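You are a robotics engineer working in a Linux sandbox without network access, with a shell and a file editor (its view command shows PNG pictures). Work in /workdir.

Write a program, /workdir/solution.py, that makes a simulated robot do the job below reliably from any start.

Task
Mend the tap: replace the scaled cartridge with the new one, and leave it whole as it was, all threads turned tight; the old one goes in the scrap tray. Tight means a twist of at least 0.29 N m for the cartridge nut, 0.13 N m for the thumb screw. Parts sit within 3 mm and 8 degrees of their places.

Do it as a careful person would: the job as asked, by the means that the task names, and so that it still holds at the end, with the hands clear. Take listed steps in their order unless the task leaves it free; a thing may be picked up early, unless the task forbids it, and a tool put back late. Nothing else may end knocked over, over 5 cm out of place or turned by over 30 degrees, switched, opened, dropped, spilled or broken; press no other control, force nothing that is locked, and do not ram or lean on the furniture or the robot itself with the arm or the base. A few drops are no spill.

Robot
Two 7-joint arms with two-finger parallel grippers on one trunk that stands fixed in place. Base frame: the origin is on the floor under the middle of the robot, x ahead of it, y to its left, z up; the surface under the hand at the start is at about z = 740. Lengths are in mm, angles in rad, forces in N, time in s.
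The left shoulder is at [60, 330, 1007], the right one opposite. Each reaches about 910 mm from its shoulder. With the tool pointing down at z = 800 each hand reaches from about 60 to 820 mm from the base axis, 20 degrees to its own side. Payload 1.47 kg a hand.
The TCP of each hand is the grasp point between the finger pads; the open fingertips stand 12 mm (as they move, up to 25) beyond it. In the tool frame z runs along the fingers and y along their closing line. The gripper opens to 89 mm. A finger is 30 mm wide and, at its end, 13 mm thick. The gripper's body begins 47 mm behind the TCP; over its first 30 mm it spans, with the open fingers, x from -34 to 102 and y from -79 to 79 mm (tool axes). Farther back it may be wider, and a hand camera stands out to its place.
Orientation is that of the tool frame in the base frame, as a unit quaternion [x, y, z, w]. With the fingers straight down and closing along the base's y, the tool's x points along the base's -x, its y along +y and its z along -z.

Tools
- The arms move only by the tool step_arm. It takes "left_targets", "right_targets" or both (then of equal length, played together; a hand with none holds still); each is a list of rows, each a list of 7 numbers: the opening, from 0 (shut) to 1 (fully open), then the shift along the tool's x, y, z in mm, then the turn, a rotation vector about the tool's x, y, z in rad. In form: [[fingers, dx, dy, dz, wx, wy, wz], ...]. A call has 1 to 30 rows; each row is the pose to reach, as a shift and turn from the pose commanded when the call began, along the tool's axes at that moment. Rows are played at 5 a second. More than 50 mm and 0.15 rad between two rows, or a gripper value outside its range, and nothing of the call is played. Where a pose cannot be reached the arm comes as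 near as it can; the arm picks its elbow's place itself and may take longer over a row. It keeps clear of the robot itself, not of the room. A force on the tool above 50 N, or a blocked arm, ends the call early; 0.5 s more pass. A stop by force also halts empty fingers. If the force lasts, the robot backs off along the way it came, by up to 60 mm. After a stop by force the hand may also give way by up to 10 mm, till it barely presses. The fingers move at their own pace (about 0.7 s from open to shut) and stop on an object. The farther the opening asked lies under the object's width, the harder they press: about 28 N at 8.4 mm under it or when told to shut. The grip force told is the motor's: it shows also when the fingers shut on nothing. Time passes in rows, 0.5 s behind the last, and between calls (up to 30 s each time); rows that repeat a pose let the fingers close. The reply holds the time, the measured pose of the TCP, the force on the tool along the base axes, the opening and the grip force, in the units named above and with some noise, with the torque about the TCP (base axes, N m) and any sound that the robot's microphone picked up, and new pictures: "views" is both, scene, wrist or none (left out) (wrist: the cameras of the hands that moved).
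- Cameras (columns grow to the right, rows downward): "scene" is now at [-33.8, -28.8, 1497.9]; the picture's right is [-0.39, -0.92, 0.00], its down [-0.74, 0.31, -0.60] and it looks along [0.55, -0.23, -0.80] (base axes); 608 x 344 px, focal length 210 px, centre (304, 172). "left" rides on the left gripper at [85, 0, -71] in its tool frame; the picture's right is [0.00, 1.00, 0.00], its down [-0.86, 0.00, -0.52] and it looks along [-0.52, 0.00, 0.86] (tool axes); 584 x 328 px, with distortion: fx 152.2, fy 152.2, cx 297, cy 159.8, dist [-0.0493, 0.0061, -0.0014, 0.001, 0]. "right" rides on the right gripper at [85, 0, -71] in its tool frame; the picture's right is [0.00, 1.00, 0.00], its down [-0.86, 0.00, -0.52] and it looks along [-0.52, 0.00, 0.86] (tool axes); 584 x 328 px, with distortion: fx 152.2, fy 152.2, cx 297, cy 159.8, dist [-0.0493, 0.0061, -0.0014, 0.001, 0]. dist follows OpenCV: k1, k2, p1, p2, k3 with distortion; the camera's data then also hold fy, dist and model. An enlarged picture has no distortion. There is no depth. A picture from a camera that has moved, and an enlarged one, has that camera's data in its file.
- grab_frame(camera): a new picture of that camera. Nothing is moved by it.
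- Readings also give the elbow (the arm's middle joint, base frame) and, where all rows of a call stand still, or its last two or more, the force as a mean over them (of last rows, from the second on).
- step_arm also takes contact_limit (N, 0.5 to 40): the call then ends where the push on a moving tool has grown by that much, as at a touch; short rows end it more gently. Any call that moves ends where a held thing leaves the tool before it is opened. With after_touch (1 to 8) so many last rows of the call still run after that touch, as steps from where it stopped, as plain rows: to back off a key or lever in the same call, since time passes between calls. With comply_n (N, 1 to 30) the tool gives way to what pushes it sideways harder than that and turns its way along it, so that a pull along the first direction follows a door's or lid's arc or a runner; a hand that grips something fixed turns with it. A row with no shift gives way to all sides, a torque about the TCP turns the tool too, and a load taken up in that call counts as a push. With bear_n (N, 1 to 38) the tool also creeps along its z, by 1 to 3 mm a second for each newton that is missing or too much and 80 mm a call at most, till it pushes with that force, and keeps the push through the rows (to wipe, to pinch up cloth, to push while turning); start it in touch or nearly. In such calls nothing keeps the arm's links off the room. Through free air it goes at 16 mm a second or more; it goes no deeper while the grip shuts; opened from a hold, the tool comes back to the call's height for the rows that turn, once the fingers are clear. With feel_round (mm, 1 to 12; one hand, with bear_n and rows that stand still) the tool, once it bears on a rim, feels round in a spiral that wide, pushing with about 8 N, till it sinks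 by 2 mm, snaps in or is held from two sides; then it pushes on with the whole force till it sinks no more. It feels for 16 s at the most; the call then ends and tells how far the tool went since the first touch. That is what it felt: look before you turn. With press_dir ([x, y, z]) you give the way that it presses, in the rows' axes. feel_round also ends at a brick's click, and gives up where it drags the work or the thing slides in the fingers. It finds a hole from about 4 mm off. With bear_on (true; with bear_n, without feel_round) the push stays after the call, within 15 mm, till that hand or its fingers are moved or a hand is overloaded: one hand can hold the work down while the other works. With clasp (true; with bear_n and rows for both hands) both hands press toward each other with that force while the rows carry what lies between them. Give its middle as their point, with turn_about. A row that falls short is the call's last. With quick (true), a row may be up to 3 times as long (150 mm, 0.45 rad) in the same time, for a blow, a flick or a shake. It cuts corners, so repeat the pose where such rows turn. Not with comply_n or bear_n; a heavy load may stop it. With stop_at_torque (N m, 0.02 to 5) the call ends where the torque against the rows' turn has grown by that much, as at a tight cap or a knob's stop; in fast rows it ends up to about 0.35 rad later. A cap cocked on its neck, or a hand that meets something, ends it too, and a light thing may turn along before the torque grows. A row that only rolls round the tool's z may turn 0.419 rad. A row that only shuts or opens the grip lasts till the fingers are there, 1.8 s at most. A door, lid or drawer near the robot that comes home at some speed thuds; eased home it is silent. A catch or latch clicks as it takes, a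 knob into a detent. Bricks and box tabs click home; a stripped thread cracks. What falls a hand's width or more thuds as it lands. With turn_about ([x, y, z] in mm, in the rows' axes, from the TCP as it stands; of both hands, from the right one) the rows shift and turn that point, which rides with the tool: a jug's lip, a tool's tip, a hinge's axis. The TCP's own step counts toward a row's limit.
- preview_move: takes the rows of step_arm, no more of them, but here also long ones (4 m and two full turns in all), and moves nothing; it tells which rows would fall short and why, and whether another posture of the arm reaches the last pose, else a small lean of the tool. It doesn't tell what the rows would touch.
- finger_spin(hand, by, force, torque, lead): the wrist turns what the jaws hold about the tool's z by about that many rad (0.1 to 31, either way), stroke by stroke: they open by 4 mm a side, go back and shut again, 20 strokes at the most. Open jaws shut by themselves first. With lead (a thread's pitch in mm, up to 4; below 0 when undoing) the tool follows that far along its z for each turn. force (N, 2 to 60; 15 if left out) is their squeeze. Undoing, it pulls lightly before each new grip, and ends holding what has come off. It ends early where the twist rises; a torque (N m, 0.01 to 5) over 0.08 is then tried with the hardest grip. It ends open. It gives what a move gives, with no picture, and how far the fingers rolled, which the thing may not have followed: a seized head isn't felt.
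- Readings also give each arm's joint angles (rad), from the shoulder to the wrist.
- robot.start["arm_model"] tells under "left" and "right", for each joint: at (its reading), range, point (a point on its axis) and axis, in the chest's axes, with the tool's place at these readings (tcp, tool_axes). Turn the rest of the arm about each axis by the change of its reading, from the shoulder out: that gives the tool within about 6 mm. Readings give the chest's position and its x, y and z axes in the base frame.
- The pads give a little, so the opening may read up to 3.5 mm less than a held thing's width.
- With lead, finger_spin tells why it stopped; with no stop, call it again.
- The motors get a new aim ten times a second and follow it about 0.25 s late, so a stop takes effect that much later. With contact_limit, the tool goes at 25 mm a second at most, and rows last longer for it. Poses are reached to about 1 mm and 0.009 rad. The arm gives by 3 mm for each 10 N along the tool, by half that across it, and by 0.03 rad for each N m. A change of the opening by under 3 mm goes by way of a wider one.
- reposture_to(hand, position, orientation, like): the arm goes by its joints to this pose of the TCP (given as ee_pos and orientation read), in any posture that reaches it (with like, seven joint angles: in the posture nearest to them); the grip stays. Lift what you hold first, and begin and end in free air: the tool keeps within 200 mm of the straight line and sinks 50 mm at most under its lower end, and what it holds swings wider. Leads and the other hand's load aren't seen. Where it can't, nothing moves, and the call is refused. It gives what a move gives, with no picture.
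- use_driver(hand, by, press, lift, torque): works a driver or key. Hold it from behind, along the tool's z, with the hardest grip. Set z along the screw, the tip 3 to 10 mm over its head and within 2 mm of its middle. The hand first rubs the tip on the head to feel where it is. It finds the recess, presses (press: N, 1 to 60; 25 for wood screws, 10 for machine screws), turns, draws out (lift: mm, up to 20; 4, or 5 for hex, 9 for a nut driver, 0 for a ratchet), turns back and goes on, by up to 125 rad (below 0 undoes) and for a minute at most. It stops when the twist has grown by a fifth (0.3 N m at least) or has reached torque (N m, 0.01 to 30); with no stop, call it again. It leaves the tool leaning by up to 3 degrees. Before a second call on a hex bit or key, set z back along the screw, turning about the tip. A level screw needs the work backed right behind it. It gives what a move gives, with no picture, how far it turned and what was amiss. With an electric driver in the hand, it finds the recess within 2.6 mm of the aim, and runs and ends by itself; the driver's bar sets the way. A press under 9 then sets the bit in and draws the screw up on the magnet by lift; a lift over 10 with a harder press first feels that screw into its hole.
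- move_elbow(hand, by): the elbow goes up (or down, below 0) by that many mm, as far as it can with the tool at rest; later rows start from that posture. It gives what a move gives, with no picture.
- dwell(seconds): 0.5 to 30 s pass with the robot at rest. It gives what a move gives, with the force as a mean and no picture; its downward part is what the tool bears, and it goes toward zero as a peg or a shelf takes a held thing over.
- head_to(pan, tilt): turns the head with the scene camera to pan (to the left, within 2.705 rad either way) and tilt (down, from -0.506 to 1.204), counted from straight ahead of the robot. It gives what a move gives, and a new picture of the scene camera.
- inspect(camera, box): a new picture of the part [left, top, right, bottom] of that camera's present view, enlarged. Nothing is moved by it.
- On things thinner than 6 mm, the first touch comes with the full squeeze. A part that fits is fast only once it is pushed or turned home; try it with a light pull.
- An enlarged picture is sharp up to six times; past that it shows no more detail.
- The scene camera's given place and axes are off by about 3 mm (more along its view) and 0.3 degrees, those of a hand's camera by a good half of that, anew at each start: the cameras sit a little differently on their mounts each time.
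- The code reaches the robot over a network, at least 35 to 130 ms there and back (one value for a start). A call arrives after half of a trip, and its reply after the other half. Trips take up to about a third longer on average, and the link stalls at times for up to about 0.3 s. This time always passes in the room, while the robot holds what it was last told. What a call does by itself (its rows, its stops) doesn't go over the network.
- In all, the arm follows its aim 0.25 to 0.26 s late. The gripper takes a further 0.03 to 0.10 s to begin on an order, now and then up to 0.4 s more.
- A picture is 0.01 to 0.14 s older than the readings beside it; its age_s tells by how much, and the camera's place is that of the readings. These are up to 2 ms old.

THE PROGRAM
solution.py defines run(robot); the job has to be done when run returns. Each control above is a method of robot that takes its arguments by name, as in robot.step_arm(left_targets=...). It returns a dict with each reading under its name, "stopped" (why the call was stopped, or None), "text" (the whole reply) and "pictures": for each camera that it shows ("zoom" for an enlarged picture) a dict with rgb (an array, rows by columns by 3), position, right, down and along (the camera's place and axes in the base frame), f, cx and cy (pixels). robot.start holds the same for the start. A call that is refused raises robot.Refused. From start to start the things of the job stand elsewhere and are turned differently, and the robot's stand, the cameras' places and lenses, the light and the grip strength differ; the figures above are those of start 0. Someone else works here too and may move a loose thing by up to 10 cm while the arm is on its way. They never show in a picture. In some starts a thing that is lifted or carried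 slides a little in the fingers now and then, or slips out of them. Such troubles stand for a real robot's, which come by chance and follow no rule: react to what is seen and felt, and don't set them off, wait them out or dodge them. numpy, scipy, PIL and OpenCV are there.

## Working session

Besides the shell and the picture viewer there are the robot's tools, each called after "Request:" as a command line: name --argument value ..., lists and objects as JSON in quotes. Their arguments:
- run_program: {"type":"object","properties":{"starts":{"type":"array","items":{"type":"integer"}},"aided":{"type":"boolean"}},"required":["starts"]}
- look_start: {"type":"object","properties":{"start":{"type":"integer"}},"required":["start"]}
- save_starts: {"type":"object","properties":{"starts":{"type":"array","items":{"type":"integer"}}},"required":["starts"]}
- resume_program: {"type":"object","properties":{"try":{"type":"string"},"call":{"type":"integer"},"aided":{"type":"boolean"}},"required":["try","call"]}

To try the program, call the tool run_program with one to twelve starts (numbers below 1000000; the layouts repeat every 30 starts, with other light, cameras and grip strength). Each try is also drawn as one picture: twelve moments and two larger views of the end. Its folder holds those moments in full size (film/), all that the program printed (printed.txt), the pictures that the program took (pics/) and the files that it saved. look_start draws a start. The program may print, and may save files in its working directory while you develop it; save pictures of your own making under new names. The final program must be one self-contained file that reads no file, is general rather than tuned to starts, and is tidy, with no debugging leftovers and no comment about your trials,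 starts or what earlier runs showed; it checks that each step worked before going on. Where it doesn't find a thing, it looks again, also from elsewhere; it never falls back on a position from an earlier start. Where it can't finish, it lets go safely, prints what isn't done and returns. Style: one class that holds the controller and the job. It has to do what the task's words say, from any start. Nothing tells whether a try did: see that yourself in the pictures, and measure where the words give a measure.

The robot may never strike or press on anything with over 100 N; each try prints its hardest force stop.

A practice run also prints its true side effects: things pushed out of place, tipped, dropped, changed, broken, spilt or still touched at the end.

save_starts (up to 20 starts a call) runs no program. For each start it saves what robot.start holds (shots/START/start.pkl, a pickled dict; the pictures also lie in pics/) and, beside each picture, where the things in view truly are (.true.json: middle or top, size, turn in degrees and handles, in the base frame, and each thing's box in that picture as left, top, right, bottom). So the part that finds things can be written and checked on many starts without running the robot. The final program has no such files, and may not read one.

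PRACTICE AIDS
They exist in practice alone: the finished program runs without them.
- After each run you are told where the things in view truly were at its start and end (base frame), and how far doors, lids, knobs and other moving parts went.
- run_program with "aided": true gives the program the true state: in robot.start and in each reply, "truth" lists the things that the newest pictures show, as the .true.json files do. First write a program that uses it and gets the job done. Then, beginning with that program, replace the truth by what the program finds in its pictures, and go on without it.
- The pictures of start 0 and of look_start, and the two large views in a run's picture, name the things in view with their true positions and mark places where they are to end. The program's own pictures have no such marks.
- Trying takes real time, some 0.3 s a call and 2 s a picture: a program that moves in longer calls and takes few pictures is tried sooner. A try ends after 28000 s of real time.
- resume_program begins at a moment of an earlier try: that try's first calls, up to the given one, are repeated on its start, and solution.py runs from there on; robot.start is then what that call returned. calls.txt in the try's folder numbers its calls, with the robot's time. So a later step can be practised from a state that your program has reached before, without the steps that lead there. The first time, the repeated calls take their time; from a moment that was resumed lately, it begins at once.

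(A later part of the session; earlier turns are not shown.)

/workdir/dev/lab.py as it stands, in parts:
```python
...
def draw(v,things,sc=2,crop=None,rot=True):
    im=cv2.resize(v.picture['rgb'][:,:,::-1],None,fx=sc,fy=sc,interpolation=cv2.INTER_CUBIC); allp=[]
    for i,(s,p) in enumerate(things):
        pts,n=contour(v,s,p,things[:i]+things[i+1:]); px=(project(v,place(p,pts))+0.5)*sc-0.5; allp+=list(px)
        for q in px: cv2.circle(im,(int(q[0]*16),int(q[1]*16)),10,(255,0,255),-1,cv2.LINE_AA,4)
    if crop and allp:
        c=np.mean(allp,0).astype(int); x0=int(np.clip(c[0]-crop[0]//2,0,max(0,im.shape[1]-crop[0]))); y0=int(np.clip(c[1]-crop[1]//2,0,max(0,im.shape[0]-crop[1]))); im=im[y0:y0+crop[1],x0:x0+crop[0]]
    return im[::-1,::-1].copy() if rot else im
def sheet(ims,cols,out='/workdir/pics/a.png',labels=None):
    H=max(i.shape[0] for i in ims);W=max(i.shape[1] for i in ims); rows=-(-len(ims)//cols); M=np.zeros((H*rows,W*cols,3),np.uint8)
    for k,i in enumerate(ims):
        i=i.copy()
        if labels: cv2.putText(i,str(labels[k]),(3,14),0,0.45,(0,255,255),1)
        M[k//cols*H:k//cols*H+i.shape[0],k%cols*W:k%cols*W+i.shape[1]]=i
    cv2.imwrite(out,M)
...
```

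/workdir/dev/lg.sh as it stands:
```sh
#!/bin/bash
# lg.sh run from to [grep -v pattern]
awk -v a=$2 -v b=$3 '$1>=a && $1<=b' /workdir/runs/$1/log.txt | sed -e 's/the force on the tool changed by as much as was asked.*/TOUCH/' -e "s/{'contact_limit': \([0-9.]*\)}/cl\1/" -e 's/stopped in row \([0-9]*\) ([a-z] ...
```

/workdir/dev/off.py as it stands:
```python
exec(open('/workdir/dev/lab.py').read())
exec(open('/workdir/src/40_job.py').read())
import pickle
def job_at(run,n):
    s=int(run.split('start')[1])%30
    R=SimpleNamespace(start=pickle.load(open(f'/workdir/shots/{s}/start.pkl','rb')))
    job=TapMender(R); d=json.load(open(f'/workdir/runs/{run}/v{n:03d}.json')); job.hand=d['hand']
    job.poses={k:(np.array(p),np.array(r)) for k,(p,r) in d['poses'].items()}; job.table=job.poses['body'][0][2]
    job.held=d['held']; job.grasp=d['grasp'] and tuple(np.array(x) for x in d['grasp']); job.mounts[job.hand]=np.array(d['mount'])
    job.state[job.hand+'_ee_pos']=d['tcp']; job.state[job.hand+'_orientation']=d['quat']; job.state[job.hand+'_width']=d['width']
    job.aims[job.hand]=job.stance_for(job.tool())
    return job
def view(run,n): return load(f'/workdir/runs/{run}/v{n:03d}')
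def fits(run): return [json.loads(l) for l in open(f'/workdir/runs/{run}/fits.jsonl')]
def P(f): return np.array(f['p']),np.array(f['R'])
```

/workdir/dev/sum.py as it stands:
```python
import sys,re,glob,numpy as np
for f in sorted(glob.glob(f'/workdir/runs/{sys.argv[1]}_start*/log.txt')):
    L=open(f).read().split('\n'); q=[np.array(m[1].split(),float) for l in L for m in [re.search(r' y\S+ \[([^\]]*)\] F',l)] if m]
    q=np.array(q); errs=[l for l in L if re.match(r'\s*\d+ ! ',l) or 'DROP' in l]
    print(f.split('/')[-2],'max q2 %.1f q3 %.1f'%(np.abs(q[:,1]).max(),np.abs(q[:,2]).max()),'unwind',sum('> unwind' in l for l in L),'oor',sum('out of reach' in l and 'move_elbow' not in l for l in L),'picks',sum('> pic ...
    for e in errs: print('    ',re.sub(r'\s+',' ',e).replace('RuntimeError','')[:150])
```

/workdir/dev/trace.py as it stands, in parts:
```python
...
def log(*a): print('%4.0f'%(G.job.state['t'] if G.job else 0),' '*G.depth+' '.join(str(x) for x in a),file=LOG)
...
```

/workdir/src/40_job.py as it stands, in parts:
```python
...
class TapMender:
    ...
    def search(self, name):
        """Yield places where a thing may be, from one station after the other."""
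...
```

```bash
cd /workdir && W=200 dev/lg.sh 024_start35 425 462 ' spot ' | tail -42; echo ......;  W=200 dev/lg.sh 024_start35 1020 1100 ' spot '
```

```text
 429 . 17 l [293.4 -39. 799.7] t0.60 y-0.52 [1.2 0.1 -0.3 2.5 -1.8 0.2 -0.9] F [-0.8, 0.1, 1.2] Mz -0.04 w 61.0 0.0 
 431 . 7 l [310. -48.7 771.5] t0.60 y-0.52 [1.3 0.3 -0.3 2.4 -1.9 0.2 -0.8] F [0.5, -0.1, -0.5] Mz 0.01 w 61.0 0.2 cl5 
 432 . 1 l [310. -48.4 771.5] t0.60 y-0.52 [1.3 0.3 -0.3 2.4 -2. 0.2 -0.8] F [-0.4, 0.2, -0.5] Mz 0.01 w 44.8 27.8 
 432 > lift l
 437 . 16 l [309.7 -47.5 864.9] t0.60 y-0.52 [1.3 -0.1 -0.3 2.6 -1.3 0.3 -1.5] F [0.4, -0.2, -1.0] Mz 0.0 w 44.8 27.6 cl35 
 437 > park l
 444 . 24 l [359.1 79.8 819.1] t0.97 y0.54 [2.6 -0.7 -2.2 2.1 0.2 1.2 -2.3] F [-0.2, -1.1, -0.8] Mz -0.02 w 44.8 27.6 
 444 > is_bare l
 444 < is_bare True 
 444 > set_down l [341.8 70. 740.7] 0.54 1.57
 444 > unwind l
 450 . 27 l [389.1 53.8 1049. ] t0.00 y2.45 [2.5 0.4 -2.1 2. 0.4 1.4 -0.3] F [0.6, -0.9, -0.5] Mz 0.01 w 44.8 27.2 
 451 . move_elbow l [389.6 53.3 1049.8] t0.00 y2.45 [2.9 0.3 -2.3 2. 0.2 1.3 -0.2] F [-0.3, 0.2, 0.0] Mz 0.0 w 44.8 27.7 {'hand': 'left', 'by': 300} {'OOR': 'row 1'}
 451 ! unwind Refused('it found no way there; nothing moved')
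 451 ! set_down Refused('it found no way there; nothing moved')
 451 ! park Refused('it found no way there; nothing moved')
 451 ! set_aside Refused('it found no way there; nothing moved')
 451 > make_safe l
 451 > lift l
 452 . 3 l [390.2 52.7 1064.3] t0.00 y2.45 [2.8 0.3 -2.2 1.9 0.2 1.4 -0.2] F [-0.3, 0.8, -0.4] Mz -0.01 w 44.8 28.0 cl35 
 452 > park l
 452 > unwind l
 454 . 3 l [388.2 53.7 1049.3] t0.00 y2.45 [2.7 0.4 -2.2 2. 0.3 1.4 -0.3] F [0.2, 0.2, -0.8] Mz 0.02 w 44.8 28.0 
 455 . move_elbow l [388.5 53.8 1049. ] t0.00 y2.45 [2.8 0.3 -2.3 2. 0.2 1.3 -0.2] F [-0.6, -0.2, -1.3] Mz -0.02 w 44.8 28.1 {'hand': 'left', 'by': 300} {'OOR': 'row 1'}
 455 ! unwind Refused('it found no way there; nothing moved')
 455 ! park Refused('it found no way there; nothing moved')
 455 > lift l
 457 . 3 l [389.3 54.8 1065.3] t0.00 y2.45 [2.8 0.3 -2.2 1.9 0.3 1.4 -0.2] F [-0.1, 0.0, -1.2] Mz 0.02 w 44.8 28.0 cl35 
 457 > set_down l [296.8 -95. 740.7] 2.08 2.54
 457 > unwind l
 458 . 3 l [389.6 55.5 1050.8] t0.00 y2.45 [2.7 0.4 -2.1 2. 0.3 1.4 -0.3] F [1.1, -0.6, -1.3] Mz -0.01 w 44.8 28.0 
 459 . move_elbow l [389.6 55.4 1051. ] t0.00 y2.45 [2.8 0.3 -2.3 2. 0.2 1.4 -0.2] F [0.5, 0.1, -0.7] Mz -0.03 w 44.8 27.6 {'hand': 'left', 'by': 300} {'OOR': 'row 1'}
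 459 ! unwind Refused('it found no way there; nothing moved')
 459 ! set_down Refused('it found no way there; nothing moved')
 459 > let_go l
 460 . 1 l [389.6 55.4 1051. ] t0.00 y2.45 [2.8 0.3 -2.3 2. 0.2 1.4 -0.2] F [-0.2, 0.5, -1.0] Mz 0.04 w 44.8 27.6 
 461 . 1 l [389.7 55.4 1051. ] t0.00 y2.45 [2.8 0.3 -2.3 2. 0.2 1.4 -0.2] F [-0.9, -0.5, 0.5] Mz 0.0 w 59.2 0.1 {'heard': 'thud, thud'}
 462 . 4 l [391.9 55.4 1087.1] t0.00 y2.45 [2.7 0.3 -2.2 1.9 0.3 1.5 -0.2] F [0.7, -0.2, 0.6] Mz 0.0 w 59.2 0.1 
......
1020 . 17 l [501.6 176.8 841.3] t0.00 y0.21 [0.3 0.2 0. 2.2 -0. 0.7 -2.6] F [-0.7, -0.5, -0.2] Mz 0.0 w 88.5 0.1 
1025 . 10 l [503.6 178.4 842.9] t0.00 y2.17 [0.5 0.2 -0.1 2.2 0. 0.8 -0.7] F [-0.3, -0.7, 0.2] Mz -0.02 w 88.5 0.0 
1025 any new [v142 v141] [([501.8 151.1 759.5] ln1.59 x-0.28 z1.38) 0.57] ERR[0.3 -1.6 -1.7] t91/90 dyaw 86 5.9s
1025 < examine [([501.8 151.1 759.5] ln1.59 x-0.28 z1.38) 0.57] ERR[0.3 -1.6 -1.7] t91/90 dyaw 86
1025 < locate ([501.8 151.1 759.5] ln1.59 x-0.28 z1.38) ERR[0.3 -1.6 -1.7] t91/90 dyaw 86
1025 > pick_up l new ([501.8 151.1 759.5] ln1.59 x-0.28 z1.38)
1036 . 17 l [511.9 195.9 808.1] t0.60 y4.52 [0.3 0.4 -0.3 2.1 0.9 1. 0.8] F [0.2, 0.6, 0.0] Mz 0.0 w 40.7 0.0 
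1038 . 7 l [507. 178.3 782.6] t0.60 y4.52 [0.4 0.4 -0.3 2.2 1. 0.9 0.8] F [0.5, 0.1, 0.3] Mz -0.01 w 40.7 0.0 cl5 
1039 . 1 l [506.8 178.7 782.7] t0.60 y4.52 [0.4 0.4 -0.3 2.2 1. 0.9 0.8] F [-0.4, 1.1, 0.9] Mz -0.01 w 35.0 27.9 
1039 > lift l
1040 . 3 l [507.5 179.6 797.5] t0.60 y4.52 [0.4 0.4 -0.3 2.2 0.9 0.9 0.8] F [0.8, -0.1, -0.7] Mz 0.03 w 35.0 28.1 cl35 
1040 > park l
1048 . 28 l [272.2 -95.6 817.8] t0.99 y3.19 [0.8 0.5 0.7 2.2 -1.5 1.3 2.6] F [0.1, 0.5, 0.3] Mz -0.02 w 35.0 27.9 
1048 > is_bare l
1048 < is_bare True 
1048 > set_down l [296.8 -95. 740.7] 3.19 0.00
1050 . 6 l [273.6 -96.3 790.1] t0.99 y3.19 [0.8 0.6 0.7 2.2 -1.5 1.3 2.6] F [0.7, 0.2, -1.7] Mz -0.01 w 35.0 28.2 
1050 > in_hand l
1050 < in_hand 0.65 ([-9.1 0.5 35.7] ln2.16 x0.43 z0.00)ERR[2.7 -1. -1. ] t0/1 dyaw -177
1052 . 1 l [272.8 -95.7 781.2] t0.98 y3.20 [0.8 0.6 0.7 2.2 -1.5 1.3 2.6] F [-0.8, 0.6, -0.7] Mz 0.02 w 35.0 27.9 cl4 
1054 . 7 l [271.9 -95.8 766.3] t0.98 y3.20 [0.9 0.6 0.7 2.2 -1.6 1.3 2.7] F [0.0, -0.4, -0.2] Mz 0.01 w 35.0 27.5 cl2.5 r7 TOUCH
1054 > let_go l
1054 . 1 l [271.9 -95.7 767.2] t0.98 y3.20 [0.9 0.6 0.7 2.2 -1.6 1.3 2.7] F [0.0, -0.2, -0.1] Mz 0.0 w 35.0 27.7 
1055 . 1 l [271.9 -95.7 767.2] t0.98 y3.19 [0.9 0.6 0.7 2.2 -1.6 1.3 2.7] F [1.0, 0.2, 0.0] Mz 0.02 w 49.0 0.0 
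1057 . 4 l [239.7 -98.1 787.4] t0.98 y3.19 [0.9 0.6 0.7 2.2 -1.5 1.4 2.7] F [-0.2, 0.1, -0.4] Mz 0.01 w 49.0 0.0 
1057 > locate l new
1057 > examine l new ([296.7 -95.1 740.2] ln0.00 x-0.20 z0.93)
1061 . 17 l [296.7 -95.8 859.1] t0.00 y2.95 [0.1 0.3 1. 2.1 -0.4 0.9 1.1] F [-0.1, 0.3, -0.9] Mz -0.01 w 88.8 0.1 
1061 key [([297.3 -94.4 740.3] ln0.00 x-1.83 z1.96) 0.12] ERR[0.9 -1.7 0.3] t0/0 dyaw 90
1064 . 8 l [296.5 -94. 847.7] t0.01 y1.43 [-0. 0.5 1.2 2.1 -0.6 0.9 -0.2] F [0.1, 0.4, 0.2] Mz 0.01 w 88.8 0.0 
1064 key [([297.3 -94.4 740.3] ln0.00 x2.90 z1.97) 0.28] ERR[-0.2 0.1 0.2] t0/0 dyaw 1
1064 > unwind l
1069 . 15 l [269.9 -46. 1050.4] t0.00 y2.08 [-0.8 0.4 2.1 2. -0.3 1.4 0.3] F [0.1, -0.9, -1.0] Mz -0.02 w 88.8 0.1 
1071 . move_elbow l [269.4 -46. 1050.5] t0.00 y2.08 [-1.5 0.2 2.6 2. -0.1 1.3 0.1] F [0.2, -0.2, 0.0] Mz -0.03 w 88.8 0.0 {'hand': 'left', 'by': 300} {'OOR': 'row 1'}
1074 . reposture_to l [269. -45.9 1050.5] t0.00 y2.08 [1. -0.2 0.1 2. 0. 1.3 -0. ] F [-0.2, 0.6, -0.2] Mz -0.01 w 88.8 0.1 {'hand': 'left', 'position': [269.4, -46.0, 1050.5], 'orientation': [0.862, -
1079 . 20 l [298.1 -95.2 858.4] t0.00 y-0.52 [1. 0.2 0. 2.1 -0. 0.8 -2.6] F [-0.4, 0.0, 0.5] Mz -0.02 w 88.8 0.0 
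1079 key [([297.3 -94.4 740.3] ln0.00 x2.89 z2.01) 0.44] ERR[-0.2 0.1 0.2] t0/0 dyaw 0
1079 < examine [([297.3 -94.4 740.3] ln0.00 x2.89 z2.01) 0.72] ERR[-0.2 0.1 0.2] t0/0 dyaw 0
1079 < locate ([297.3 -94.4 740.3] ln0.00 x2.89 z2.01) ERR[-0.2 0.1 0.2] t0/0 dyaw 0
1079 > pick_up l new ([297.3 -94.4 740.3] ln0.00 x2.89 z2.01)
1082 . 4 l [297.9 -93.9 838.1] t0.00 y-0.25 [1. 0.2 0. 2.2 -0. 0.8 -2.3] F [0.1, -0.4, 0.2] Mz -0.01 w 49.4 0.1 
1085 . 11 l [295.7 -94. 787.3] t0.00 y-0.25 [1. 0.3 0. 2.2 -0. 0.6 -2.3] F [-0.8, 0.1, -0.3] Mz 0.02 w 49.4 0.1 cl5 
1086 . 1 l [295.8 -94.1 787.5] t0.00 y-0.25 [1. 0.3 0. 2.2 -0. 0.6 -2.3] F [0.2, 0.1, -0.1] Mz 0.03 w 34.3 27.9 
1086 > lift l
1088 . 7 l [297. -92.9 826.8] t0.00 y-0.25 [1. 0.2 0.1 2.2 -0. 0.7 -2.3] F [-0.3, 0.7, -1.0] Mz 0.06 w 34.3 27.8 cl35 
1088 > insert l new
1092 . 15 l [445.1 -50. 899.6] t0.00 y-0.00 [0.9 0.3 -0.1 1.9 0. 1. -2.4] F [-0.8, 0.0, 0.0] Mz -0.01 w 34.3 27.7 
1092 > in_hand l
1092 < in_hand 0.60 ([-1.8 0.2 47.1] ln3.14 x-0.03 z0.19)ERR[-0.8 0.2 0.5] t0/0 dyaw 1
1092 > lower_into l ([445.3 -50.2 862.7] ln3.14 x3.12 z2.92) 26.00 5
1094 . 2 l [445. -50.2 891.7] t0.00 y-0.03 [0.9 0.3 -0.1 1.9 0. 1. -2.4] F [0.2, 0.0, -0.1] Mz 0.0 w 34.3 28.0 cl5 
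1097 . 11 l [445.9 -50.1 865.6] t0.00 y-0.03 [0.9 0.3 -0.1 1.9 0. 0.9 -2.4] F [0.0, 0.2, 0.9] Mz 0.01 w 34.3 28.1 cl5 r11 TOUCH
1097 < lower_into 2.86 
1097 > let_go l
1098 . 1 l [446. -50.2 865.7] t0.00 y-0.03 [0.9 0.4 -0.1 1.9 0. 0.9 -2.4] F [-2.2, 1.3, 0.2] Mz 0.03 w 34.3 28.2 
1099 . 1 l [447.3 -49.6 865.7] t0.00 y-0.03 [0.9 0.4 -0.1 1.9 0. 0.9 -2.4] F [-0.1, -0.7, 0.4] Mz -0.02 w 48.3 0.1 
```

```bash
cd /workdir && python3 dev/sum.py 024 2>/dev/null | grep -A200 start27 | cut -c1-135 | awk '{k=$0; sub(/^ *[0-9]+ /,"",k); if(k!=p) print; else c++; p=k}' | head -110
```

```text
024_start27 max q2 1.1 q3 2.7 unwind 7 oor 0 picks 13 feel 0 lower 1 Not done: put the old cartridge in the scrap tray; fit the n
      170 DROP screw from [486.4 105.3 792.5] to [370.0, 131.0, 751.0] tilt 90 tap [546.9 -49.8 740.9]
      170 ! set_aside ('the thumb screw slipped out of the fingers')
      387 DROP nut from [382.1 41. 770.9] to [383.0, 43.0, 751.0] tilt 0 tap [546.9 -49.8 740.9]
      387 ! set_aside ('the cartridge nut slipped out of the fingers')
      455 DROP old from [ 562. -111. 864.8] to [535.0, -144.0, 757.0] tilt 90 tap [546.9 -49.8 740.9]
      455 ! scrap_old ('the old cartridge slipped out of the fingers')
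      532 ! scrap_old ('the fingers had no room at the old cartridge')
      617 ! scrap_old ('the fingers did not close on the old cartridge')
      655 ! scrap_old ('the fingers had no room at the old cartridge')
      841 ! scrap_old ('the fingers did not close on the old cartridge')
024_start28 max q2 1.2 q3 2.3 unwind 5 oor 0 picks 12 feel 0 lower 6 The tap is mended.
      321 DROP nut from [397.2 144.7 761.7] to [394.0, 144.0, 751.0] tilt 0 tap [546.7 99.9 739.6]
      321 ! set_aside ('the cartridge nut slipped out of the fingers')
      598 DROP lever from [507.5 89.5 906.2] to [493.0, 17.0, 761.0] tilt 165 tap [546.7 99.9 739.6]
      598 ! put_on ('the lever slipped out of the fingers')
      814 DROP screw from [443.5 274.5 778.2] to [443.0, 274.0, 769.0] tilt 0 tap [546.7 99.9 739.6]
      814 ! put_on ('the thumb screw slipped out of the fingers')
024_start29 max q2 1.2 q3 1.6 unwind 6 oor 0 picks 19 feel 6 lower 14 Not done: fit the lever; fit the thumb screw.
      200 DROP lever from [333.4 136.1 904.7] to [253.0, 192.0, 747.0] tilt 6 tap [446.9 100.3 740.5]
      200 ! set_aside ('the lever slipped out of the fingers')
      429 DROP old from [ 469.4 -124.6 798.5] to [470.0, -126.0, 777.0] tilt 0 tap [446.9 100.3 740.5]
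      429 ! scrap_old ('the old cartridge slipped out of the fingers')
      642 DROP nut from [421.6 68.1 903.2] to [379.0, 38.0, 762.0] tilt 38 tap [446.9 100.3 740.5]
      642 ! put_on ('the cartridge nut slipped out of the fingers')
      822 DROP dome from [297.1 57.6 815.4] to [297.0, 57.0, 758.0] tilt 0 tap [446.9 100.3 740.5]
      822 ! put_on ('the cover dome slipped out of the fingers')
      953 ! put_on ('the lever does not sit right')
     1100 ! put_on ('the lever does not go on')
     1128 ! put_on ('the lever does not sit right')
     1184 ! put_on ('the lever slipped out of the fingers')
     1416 ! put_on ('the lever was not found')
024_start31 max q2 1.2 q3 0.9 unwind 0 oor 0 picks 10 feel 0 lower 0 Not done: take off the thumb screw; take off the lever; take
      204 DROP screw from [607. 98.1 891.8] to [677.0, 74.0, 751.0] tilt 90 tap [646.9 -49.7 740. ]
      204 ! set_aside ('the thumb screw slipped out of the fingers')
      257 ! set_aside ('the fingers had no room at the thumb screw')
      582 ! set_aside ('the thumb screw did not go into its socket')
      858 ! set_aside ('the fingers did not close on the thumb screw')
024_start33 max q2 1.2 q3 2.2 unwind 2 oor 54 picks 12 feel 0 lower 1 Not done: put the old cartridge in the scrap tray; fit the n
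      305 DROP nut from [ 537.2 -149.6 836.4] to [536.0, -147.0, 751.0] tilt 0 tap [597.1 0.2 739.7]
      305 ! set_aside ('the cartridge nut slipped out of the fingers')
      387 DROP old from [ 647.4 -116.2 864.7] to [712.0, -28.0, 757.0] tilt 90 tap [597.1 0.2 739.7]
      387 ! scrap_old ('the old cartridge slipped out of the fingers')
      452 ! scrap_old ('the scrap tray is out of reach')
024_start35 max q2 1.8 q3 2.7 unwind 11 oor 0 picks 17 feel 0 lower 6 The tap is mended.
      199 DROP lever from [433.4 -45.5 904.8] to [412.0, -50.0, 875.0] tilt 14 tap [446.8 -50. 740.7]
      199 ! set_aside ('the lever slipped out of the fingers')
      269 DROP dome from [444.3 -61.8 906.2] to [447.0, -50.0, 847.0] tilt 0 tap [446.8 -50. 740.7]
      269 ! set_aside ('the cover dome slipped out of the fingers')
      375 DROP nut from [294.9 -95.1 867.2] to [312.0, -49.0, 751.0] tilt 180 tap [446.8 -50. 740.7]
      375 ! set_aside ('the cartridge nut slipped out of the fingers')
      451 ! set_aside Refused('it found no way there; nothing moved')
      874 DROP old from [ 418.9 -288.7 1067.7] to [465.0, -293.0, 777.0] tilt 0 tap [446.8 -50. 740.7]
      874 ! scrap_old ('the old cartridge slipped out of the fingers')
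      984 DROP new from [407.4 107.8 865.9] to [508.0, 185.0, 759.0] tilt 90 tap [446.8 -50. 740.7]
      984 ! put_on ('the new cartridge slipped out of the fingers')
     1329 DROP screw from [360.8 174.3 814.8] to [363.0, 174.0, 769.0] tilt 0 tap [446.8 -50. 740.7]
     1329 ! put_on ('the thumb screw slipped out of the fingers')
024_start37 max q2 1.0 q3 0.8 unwind 0 oor 0 picks 9 feel 0 lower 0 Not done: take off the thumb screw; take off the lever; take
      180 DROP screw from [451.3 31.8 909.3] to [428.0, 38.0, 751.0] tilt 90 tap [496.8 -49.7 740.8]
      180 ! set_aside ('the thumb screw slipped out of the fingers')
      248 ! set_aside ('the fingers had no room at the thumb screw')
024_start38 max q2 0.8 q3 1.3 unwind 2 oor 0 picks 2 feel 0 lower 0 Not done: take off the cover dome; take off the cartridge nu
      171 DROP screw from [325.6 203. 786. ] to [325.0, 203.0, 769.0] tilt 0 tap [447.1 0.2 739.4]
      171 ! set_aside ('the thumb screw slipped out of the fingers')
      259 DROP dome from [387. 17.9 904.7] to [180.0, 69.0, 756.0] tilt 161 tap [447.1 0.2 739.4]
      259 ! set_aside ('the cover dome slipped out of the fingers')
      318 ! set_aside ('the cover dome was not found')
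024_start41 max q2 1.4 q3 2.3 unwind 6 oor 0 picks 0 feel 0 lower 0 Not done: take off the thumb screw; take off the lever; take
      173 DROP screw from [480.8 63.4 908.2] to [773.0, 298.0, 751.0] tilt 90 tap [496.9 0.3 740.3]
      173 ! set_aside ('the thumb screw slipped out of the fingers')
      260 ! set_aside ('the thumb screw was not found')
024_start45 max q2 0.9 q3 1.1 unwind 2 oor 0 picks 19 feel 0 lower 6 The tap is mended.
      124 DROP new from [483.4 -37. 915.1] to [476.0, -7.0, 790.0] tilt 0 tap [496.7 50.1 740.6]
      124 ! prepare ('the new cartridge slipped out of the fingers')
      261 DROP screw from [461.3 136.6 907. ] to [454.0, 134.0, 748.0] tilt 56 tap [496.7 50.1 740.6]
      261 ! set_aside ('the thumb screw slipped out of the fingers')
      322 ! set_aside ('the fingers had no room at the thumb screw')
      552 DROP dome from [496.7 48.9 892.4] to [497.0, 50.0, 846.0] tilt 0 tap [496.7 50.1 740.6]
      552 ! set_aside ('the cover dome slipped out of the fingers')
      696 DROP old from [498.1 36. 863.1] to [496.0, 50.0, 848.0] tilt 0 tap [496.7 50.1 740.6]
      696 ! scrap_old ('the old cartridge slipped out of the fingers')
      811 DROP nut from [389. -86. 856.] to [385.0, -93.0, 751.0] tilt 0 tap [496.7 50.1 740.6]
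      811 ! put_on ('the cartridge nut slipped out of the fingers')
024_start47 max q2 1.5 q3 2.4 unwind 3 oor 0 picks 14 feel 1 lower 6 The tap is mended.
      258 DROP lever from [431.8 -80.8 907.2] to [415.0, 25.0, 748.0] tilt 179 tap [546.8 50. 740.8]
      258 ! set_aside ('the lever slipped out of the fingers')
      361 ! set_aside ('the fingers had no room at the lever')
      590 DROP dome from [ 427.3 -174.4 864.8] to [425.0, -174.0, 758.0] tilt 0 tap [546.8 50. 740.8]
      590 ! set_aside ('the cover dome slipped out of the fingers')
024_start50 max q2 0.9 q3 0.7 unwind 0 oor 0 picks 0 feel 0 lower 0 Not done: survey the table; check the new cartridge; take of
      25 ! survey ('the tap was not found')
```

```bash
cd /workdir && W=180 dev/lg.sh 024_start37 225 420 ' spot \|> examine\|< examine\|make_safe' | head -70
```

```text
 225 . 13 l [427.5 38.8 875.1] t0.00 y3.12 [0.4 0.1 0.2 2.2 -0. 0.8 0.7] F [0.5, -0.3, 0.2] Mz -0.04 w 89.0 0.1 
 225 any screw [v35 v34] [([415.5 36.6 753.4] ln1.60 x-1.53 z0.13) 0.39] ERR[-0.1 0.2 2. ] t91/90 dyaw 84 6.9s
 225 < locate ([415.5 36.6 753.4] ln1.60 x-1.53 z0.13) ERR[-0.1 0.2 2. ] t91/90 dyaw 84
 225 > pick_up l screw ([415.5 36.6 753.4] ln1.60 x-1.53 z0.13)
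 225 > drag l screw ([415.5 36.6 753.4] ln1.60 x-1.53 z0.13)
 242 . 12 l [425.9 35.2 807.5] t0.00 y4.87 [0.5 0.3 0.1 2.2 -0.1 0.7 2.4] F [-1.2, 0.3, -0.7] Mz -0.01 w 0.0 23.0 
 245 . 11 l [425. 36.6 785.8] t0.00 y4.87 [0.6 0.3 0.1 2.2 -0.1 0.6 2.5] F [0.6, 0.5, 0.8] Mz 0.04 w 0.0 22.8 cl2.5 r10 TOUCH
 247 . 9 l [393.4 18.5 776.8] t0.00 y4.87 [0.6 0.3 0.1 2.3 -0.1 0.6 2.5] F [-1.2, -0.3, 0.6] Mz 0.0 w 0.0 22.3 {'bear_n': 4} 
 248 . 4 l [393.8 18.4 822.7] t0.00 y4.87 [0.6 0.2 0.2 2.3 -0. 0.7 2.5] F [0.7, 0.8, 0.9] Mz 0.03 w 0.0 22.8 
 248 ! pick_up RuntimeError('the fingers had no room at the thumb screw')
 248 ! set_aside RuntimeError('the fingers had no room at the thumb screw')
 250 . 1 l [393.7 18.4 822.6] t0.00 y4.87 [0.6 0.2 0.2 2.3 -0. 0.7 2.5] F [-0.7, 0.5, 0.1] Mz -0.01 w 30.0 0.1 
 251 . 4 l [393.6 18. 862. ] t0.00 y4.87 [0.6 0.1 0.2 2.2 -0. 0.8 2.5] F [-0.2, 0.6, 0.1] Mz -0.01 w 30.0 0.0 
 251 > set_aside l screw
 251 > locate l screw
 253 . 6 l [406.2 27. 805.6] t0.00 y4.87 [0.6 0.2 0.1 2.3 -0.1 0.6 2.5] F [-0.3, -0.2, -0.4] Mz 0.0 w 88.2 0.1 
 258 . 12 l [421.9 36. 894.6] t0.00 y3.11 [0.5 0.1 0.2 2.2 -0. 0.9 0.7] F [0.0, 0.6, 0.9] Mz -0.04 w 88.2 0.0 
 258 any screw [v37 v36] [([412.8 32.2 742.7] ln0.97 x0.53 z0.05) 0.55] ERR[0.1 -0.3 1.8] t55/56 dyaw -122 5.5s
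 258 < locate ([412.8 32.2 742.7] ln0.97 x0.53 z0.05) ERR[0.1 -0.3 1.8] t55/56 dyaw -122
 258 > pick_up l screw ([412.8 32.2 742.7] ln0.97 x0.53 z0.05)
 258 > drag l screw ([412.8 32.2 742.7] ln0.97 x0.53 z0.05)
 274 . 12 l [408.4 32.8 812.2] t0.40 y4.06 [0.5 0.1 0.3 2.5 -0.9 0.4 2.5] F [0.8, 0.2, 0.2] Mz 0.01 w 0.0 22.5 
 277 . 11 l [410.3 33.4 783.1] t0.40 y4.06 [0.5 0.2 0.2 2.4 -1.1 0.3 2.6] F [0.6, 0.8, 0.1] Mz 0.02 w 0.0 22.7 cl2.5 r11 TOUCH
 279 . 9 l [379.3 33.9 770.6] t0.40 y4.06 [0.5 0.2 0.2 2.5 -1.2 0.3 2.8] F [-0.2, 0.4, -0.6] Mz 0.02 w 0.0 23.1 {'bear_n': 4} 
 281 . 4 l [379.3 33.7 815.5] t0.40 y4.06 [0.5 0.1 0.3 2.5 -0.9 0.4 2.5] F [-0.7, -0.5, 0.5] Mz -0.02 w 0.0 22.9 
 281 ! pick_up RuntimeError('the fingers had no room at the thumb screw')
 281 ! set_aside RuntimeError('the fingers had no room at the thumb screw')
 282 . 1 l [379.2 33.8 815.5] t0.40 y4.06 [0.5 0.1 0.3 2.5 -0.9 0.4 2.5] F [-0.2, 0.2, 0.0] Mz -0.03 w 30.0 0.0 
 284 . 5 l [363.7 33.7 852.3] t0.40 y4.06 [0.5 -0.1 0.3 2.6 -0.7 0.5 2.3] F [0.2, -0.1, 0.5] Mz 0.01 w 30.0 0.1 
 284 > set_aside l screw
 284 > locate l screw
 287 . 12 l [398.8 33.3 806.8] t0.00 y4.37 [0.5 0.2 0.2 2.3 -0.1 0.6 2. ] F [0.1, 0.1, -0.2] Mz -0.01 w 88.7 0.0 
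 287 > watch_tap l
 292 . 19 l [497.3 -50.8 1009.6] t0.01 y2.42 [0.5 0.4 0.2 1.4 -0.1 1.3 0.1] F [-0.6, 0.8, 0.0] Mz 0.05 w 88.7 0.1 
 295 . 6 l [496.5 -49.7 937.5] t0.00 y2.43 [0.5 0.4 0.2 1.6 -0.1 1.1 0.1] F [0.7, 0.9, -0.7] Mz 0.0 w 88.7 0.0 
 300 . 9 l [508.3 -49.1 948.4] t0.00 y0.48 [0.3 0.5 0.5 1.5 -0.2 1.2 -1.8] F [0.6, 0.4, -0.1] Mz 0.03 w 88.7 0.1 
 300 any screw [v41 v40] [([513.4 -48.4 871.4] ln0.86 x-2.51 z-2.52) 0.17] ERR[82.7 -86.9 131.5] t49/56 dyaw 61 7.0s
 311 . 18 l [476.4 -29.6 1041.1] t0.01 y3.14 [0.6 0.3 0.2 1.5 -0. 1.4 0.7] F [-0.5, -0.8, 0.2] Mz 0.0 w 88.7 0.0 
 320 . 17 l [423.2 34.8 846.5] t0.00 y4.41 [0.5 0.2 0.2 2.2 -0. 0.8 2. ] F [-0.6, 0.9, 0.1] Mz -0.02 w 88.7 0.1 
 326 . 13 l [423. 31.9 886.3] t0.00 y2.45 [0.4 0.1 0.3 2.2 -0. 0.9 0. ] F [-0.2, 0.9, -0.9] Mz 0.0 w 88.7 0.0 
 326 any screw [v46 v45] [([413. 32.5 742.5] ln0.95 x0.53 z0.05) 0.64] ERR[0.1 -0. 1.8] t54/56 dyaw -123 4.9s
 326 < locate ([413. 32.5 742.5] ln0.95 x0.53 z0.05) ERR[0.1 -0. 1.8] t54/56 dyaw -123
 326 > pick_up l screw ([413. 32.5 742.5] ln0.95 x0.53 z0.05)
 326 > drag l screw ([413. 32.5 742.5] ln0.95 x0.53 z0.05)
 341 . 14 l [408.9 33.2 811.8] t0.40 y4.06 [0.4 0.1 0.3 2.5 -0.9 0.4 2.5] F [0.1, -0.1, -0.1] Mz 0.01 w 0.1 19.8 
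 344 . 11 l [410.3 32.1 783. ] t0.40 y4.05 [0.4 0.2 0.3 2.4 -1.1 0.4 2.6] F [-0.1, -0.6, 0.6] Mz -0.01 w 0.1 18.9 cl2.5 r11 TOUCH
 347 . 9 l [379.1 32.9 770.4] t0.40 y4.05 [0.5 0.2 0.3 2.5 -1.2 0.4 2.8] F [-0.3, -0.2, 0.7] Mz 0.03 w 0.1 19.5 {'bear_n': 4} 
 348 . 4 l [377.8 34.5 815.6] t0.40 y4.06 [0.4 0.1 0.4 2.5 -0.9 0.4 2.5] F [0.4, 0.3, -0.4] Mz 0.01 w 0.1 19.5 
 348 ! pick_up RuntimeError('the fingers had no room at the thumb screw')
 348 ! set_aside RuntimeError('the fingers had no room at the thumb screw')
 349 . 1 l [377.9 34.3 815.7] t0.40 y4.06 [0.4 0.1 0.4 2.5 -0.9 0.4 2.5] F [0.4, 0.4, 0.8] Mz -0.01 w 30.0 0.0 
 351 . 5 l [364. 33.3 851.8] t0.40 y4.06 [0.5 -0.1 0.4 2.6 -0.6 0.4 2.3] F [0.5, -0.2, -0.3] Mz -0.02 w 30.0 0.0 
 351 > set_aside l screw
 351 > locate l screw
 354 . 11 l [398.6 32.3 806.8] t0.00 y4.37 [0.4 0.2 0.3 2.3 -0.1 0.6 2. ] F [-0.7, 0.7, 0.2] Mz 0.0 w 88.8 0.2 
 354 > watch_tap l
 360 . 19 l [497.4 -50. 1011.2] t0.00 y2.42 [0.5 0.4 0.3 1.4 -0.1 1.3 0.1] F [-1.1, 0.5, 0.1] Mz 0.01 w 88.8 0.1 
 363 . 6 l [496.3 -50. 937.7] t0.00 y2.43 [0.5 0.4 0.3 1.6 -0.1 1.1 0.1] F [0.3, 0.8, 0.2] Mz 0.0 w 88.8 0.0 
 367 . 9 l [507.5 -40.7 937.9] t0.00 y4.40 [0.7 0.4 0. 1.6 -0. 1.1 2. ] F [-0.4, 0.2, 0.4] Mz 0.03 w 88.8 0.0 
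 367 any screw [v50 v49] [([509. -57.7 883.3] ln0.99 x1.03 z1.64) 0.20] ERR[85.3 -80.3 142.1] t56/56 dyaw -96 4.7s
 375 . 14 l [477.1 -29.8 1040.9] t0.00 y3.15 [0.6 0.3 0.2 1.5 -0. 1.4 0.7] F [0.2, 0.2, 0.4] Mz -0.04 w 88.8 0.0 
 384 . 17 l [422.8 33.1 845.1] t0.00 y4.41 [0.5 0.2 0.2 2.2 -0. 0.8 2. ] F [0.3, -0.1, 0.7] Mz -0.01 w 88.8 0.1 
 390 . 13 l [423.8 31.8 886.3] t0.00 y2.45 [0.4 0.1 0.3 2.2 -0. 0.9 0. ] F [0.1, -0.4, -0.6] Mz -0.02 w 88.8 0.2 
 390 any screw [v55 v54] [([412.7 31.7 742.6] ln0.97 x0.31 z0.08) 0.57] ERR[-0.1 -0.5 1.7] t55/56 dyaw -137 6.2s
 390 < locate ([412.7 31.7 742.6] ln0.97 x0.31 z0.08) ERR[-0.1 -0.5 1.7] t55/56 dyaw -137
 390 > pick_up l screw ([412.7 31.7 742.6] ln0.97 x0.31 z0.08)
 390 > drag l screw ([412.7 31.7 742.6] ln0.97 x0.31 z0.08)
 406 . 13 l [409.1 31.6 811.6] t0.40 y4.05 [0.4 0.1 0.3 2.5 -0.9 0.4 2.5] F [1.4, -0.4, -0.3] Mz 0.0 w 0.1 22.4 
 410 . 11 l [410.1 33. 782.8] t0.40 y4.05 [0.4 0.2 0.3 2.4 -1.1 0.4 2.6] F [1.2, 0.3, 0.8] Mz 0.0 w 0.1 22.6 cl2.5 r11 TOUCH
 412 . 9 l [379.4 32.7 769.9] t0.40 y4.05 [0.5 0.2 0.3 2.5 -1.2 0.4 2.8] F [-0.2, 0.7, 0.5] Mz -0.01 w 0.1 22.5 {'bear_n': 4} 
```

```bash
cd /workdir && cat > dev/t16.py <<'EOF'
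exec(open('/workdir/dev/off.py').read())
import re
def anyviews(run,name,k):
    r=[m for l in open(f'/workdir/runs/{run}/log.txt') for m in [re.search(r'any %s \[v(\d+) v(\d+)\].*\) (0\.\d+)\]'%name,l)] if m and float(m[3])>0.38]
    return [(run,int(r[i][j])) for i in k for j in (1,2)]
L=anyviews('024_start37','screw',[0,1])+anyviews('024_start31','screw',[0,-1])+anyviews('024_start27','old',[0])+anyviews('024_start45','screw',[0])
sheet([draw(view(r,n),[],1) for r,n in L],2,labels=L)
EOF
python3 dev/t16.py; W=180 dev/lg.sh 024_start31 204 1000 ' spot \|> examine\|< examine\|make_safe\| \. \|> locate\| any \|! pick\|watch\|in_hand\|find_s' | head -70
```

```text
 204 DROP screw from [607. 98.1 891.8] to [677.0, 74.0, 751.0] t90 tap [646.9 -49.7 740. ]
 204 ! put_in_socket RuntimeError('the thumb screw slipped out of the fingers')
 204 ! park RuntimeError('the thumb screw slipped out of the fingers')
 204 ! set_aside RuntimeError('the thumb screw slipped out of the fingers')
 207 > set_aside l screw
 233 < locate ([689.9 74.4 751. ] ln1.58 x0.00 z-3.07) ERR[0.4 -0.5 -0.2] t90/90 dyaw -2
 233 > pick_up l screw ([689.9 74.4 751. ] ln1.58 x0.00 z-3.07)
 233 > drag l screw ([689.9 74.4 751. ] ln1.58 x0.00 z-3.07)
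 257 ! set_aside RuntimeError('the fingers had no room at the thumb screw')
 260 > set_aside l screw
 268 < locate ([693.3 72.9 740.8] ln0.95 x-2.84 z-3.00) ERR[0.2 0.5 0. ] t54/56 dyaw -78
 268 > pick_up l screw ([693.3 72.9 740.8] ln0.95 x-2.84 z-3.00)
 268 > drag l screw ([693.3 72.9 740.8] ln0.95 x-2.84 z-3.00)
 290 ! set_aside RuntimeError('the fingers had no room at the thumb screw')
 293 > set_aside l screw
 300 < locate ([691.2 71.1 750. ] ln1.56 x-0.80 z-2.34) ERR[-0.5 0.2 -0.8] t89/90 dyaw 87
 300 > pick_up l screw ([691.2 71.1 750. ] ln1.56 x-0.80 z-2.34)
 317 > lift l
 319 > park l
 325 > is_bare l
 325 < is_bare True 
 325 > set_down l [496.9 -139.7 740. ] 3.43 1.57
 331 > let_go l
 340 < locate ([508.5 -135.2 749.9] ln1.52 x-1.41 z-2.85) ERR[-0.5 -0.9 -0.5] t87/90 dyaw 82
 340 > pick_up l screw ([508.5 -135.2 749.9] ln1.52 x-1.41 z-2.85)
 355 > lift l
 356 > park l
 356 > put_in_socket l
 582 ! put_in_socket RuntimeError('the thumb screw did not go into its socket')
 582 ! park RuntimeError('the thumb screw did not go into its socket')
 582 ! set_aside RuntimeError('the thumb screw did not go into its socket')
 582 > lift l
 586 > park l
 586 > put_in_socket l
 817 ! put_in_socket RuntimeError('the thumb screw did not go into its socket')
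 817 ! park RuntimeError('the thumb screw did not go into its socket')
 817 > lift l
 821 > set_down l [496.9 -94.7 740. ] 2.37 0.93
 832 > let_go l
 838 > set_aside l screw
 848 < locate ([486.4 -86.4 741.3] ln0.95 x-1.19 z-0.79) ERR[0.6 -0.6 0.6] t54/56 dyaw -52
 848 > pick_up l screw ([486.4 -86.4 741.3] ln0.95 x-1.19 z-0.79)
 858 ! set_aside RuntimeError('the fingers did not close on the thumb screw')
 861 > set_aside l screw
 871 < locate ([486.4 -86.6 741.4] ln0.94 x-0.36 z-0.78) ERR[0.5 -0.7 0.8] t53/56 dyaw -4
 871 > pick_up l screw ([486.4 -86.6 741.4] ln0.94 x-0.36 z-0.78)
 882 ! set_aside RuntimeError('the fingers did not close on the thumb screw')
 885 > set_aside l screw
 895 < locate ([486.5 -86. 741.7] ln0.96 x-0.37 z-0.80) ERR[0.7 -0.3 0.8] t55/56 dyaw -5
 895 > pick_up l screw ([486.5 -86. 741.7] ln0.96 x-0.37 z-0.80)
 907 ! set_aside RuntimeError('the fingers did not close on the thumb screw')
 910 > set_aside l screw
 920 < locate ([486.4 -86.4 742.1] ln0.96 x-1.20 z-0.79) ERR[0.6 -0.6 1.3] t54/56 dyaw -52
 920 > pick_up l screw ([486.4 -86.4 742.1] ln0.96 x-1.20 z-0.79)
 933 ! set_aside RuntimeError('the fingers did not close on the thumb screw')
 936 > set_aside l screw
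 945 < locate ([486.3 -86.1 741. ] ln0.96 x-0.38 z-0.79) ERR[0.5 -0.3 0.2] t54/56 dyaw -5
 945 > pick_up l screw ([486.3 -86.1 741. ] ln0.96 x-0.38 z-0.79)
 956 ! set_aside RuntimeError('the fingers did not close on the thumb screw')
 958 > set_aside l screw
 968 < locate ([486.6 -86.4 741.4] ln0.95 x-1.19 z-0.79) ERR[0.7 -0.6 0.7] t54/56 dyaw -52
 968 > pick_up l screw ([486.6 -86.4 741.4] ln0.95 x-1.19 z-0.79)
 979 ! set_aside RuntimeError('the fingers did not close on the thumb screw')
```

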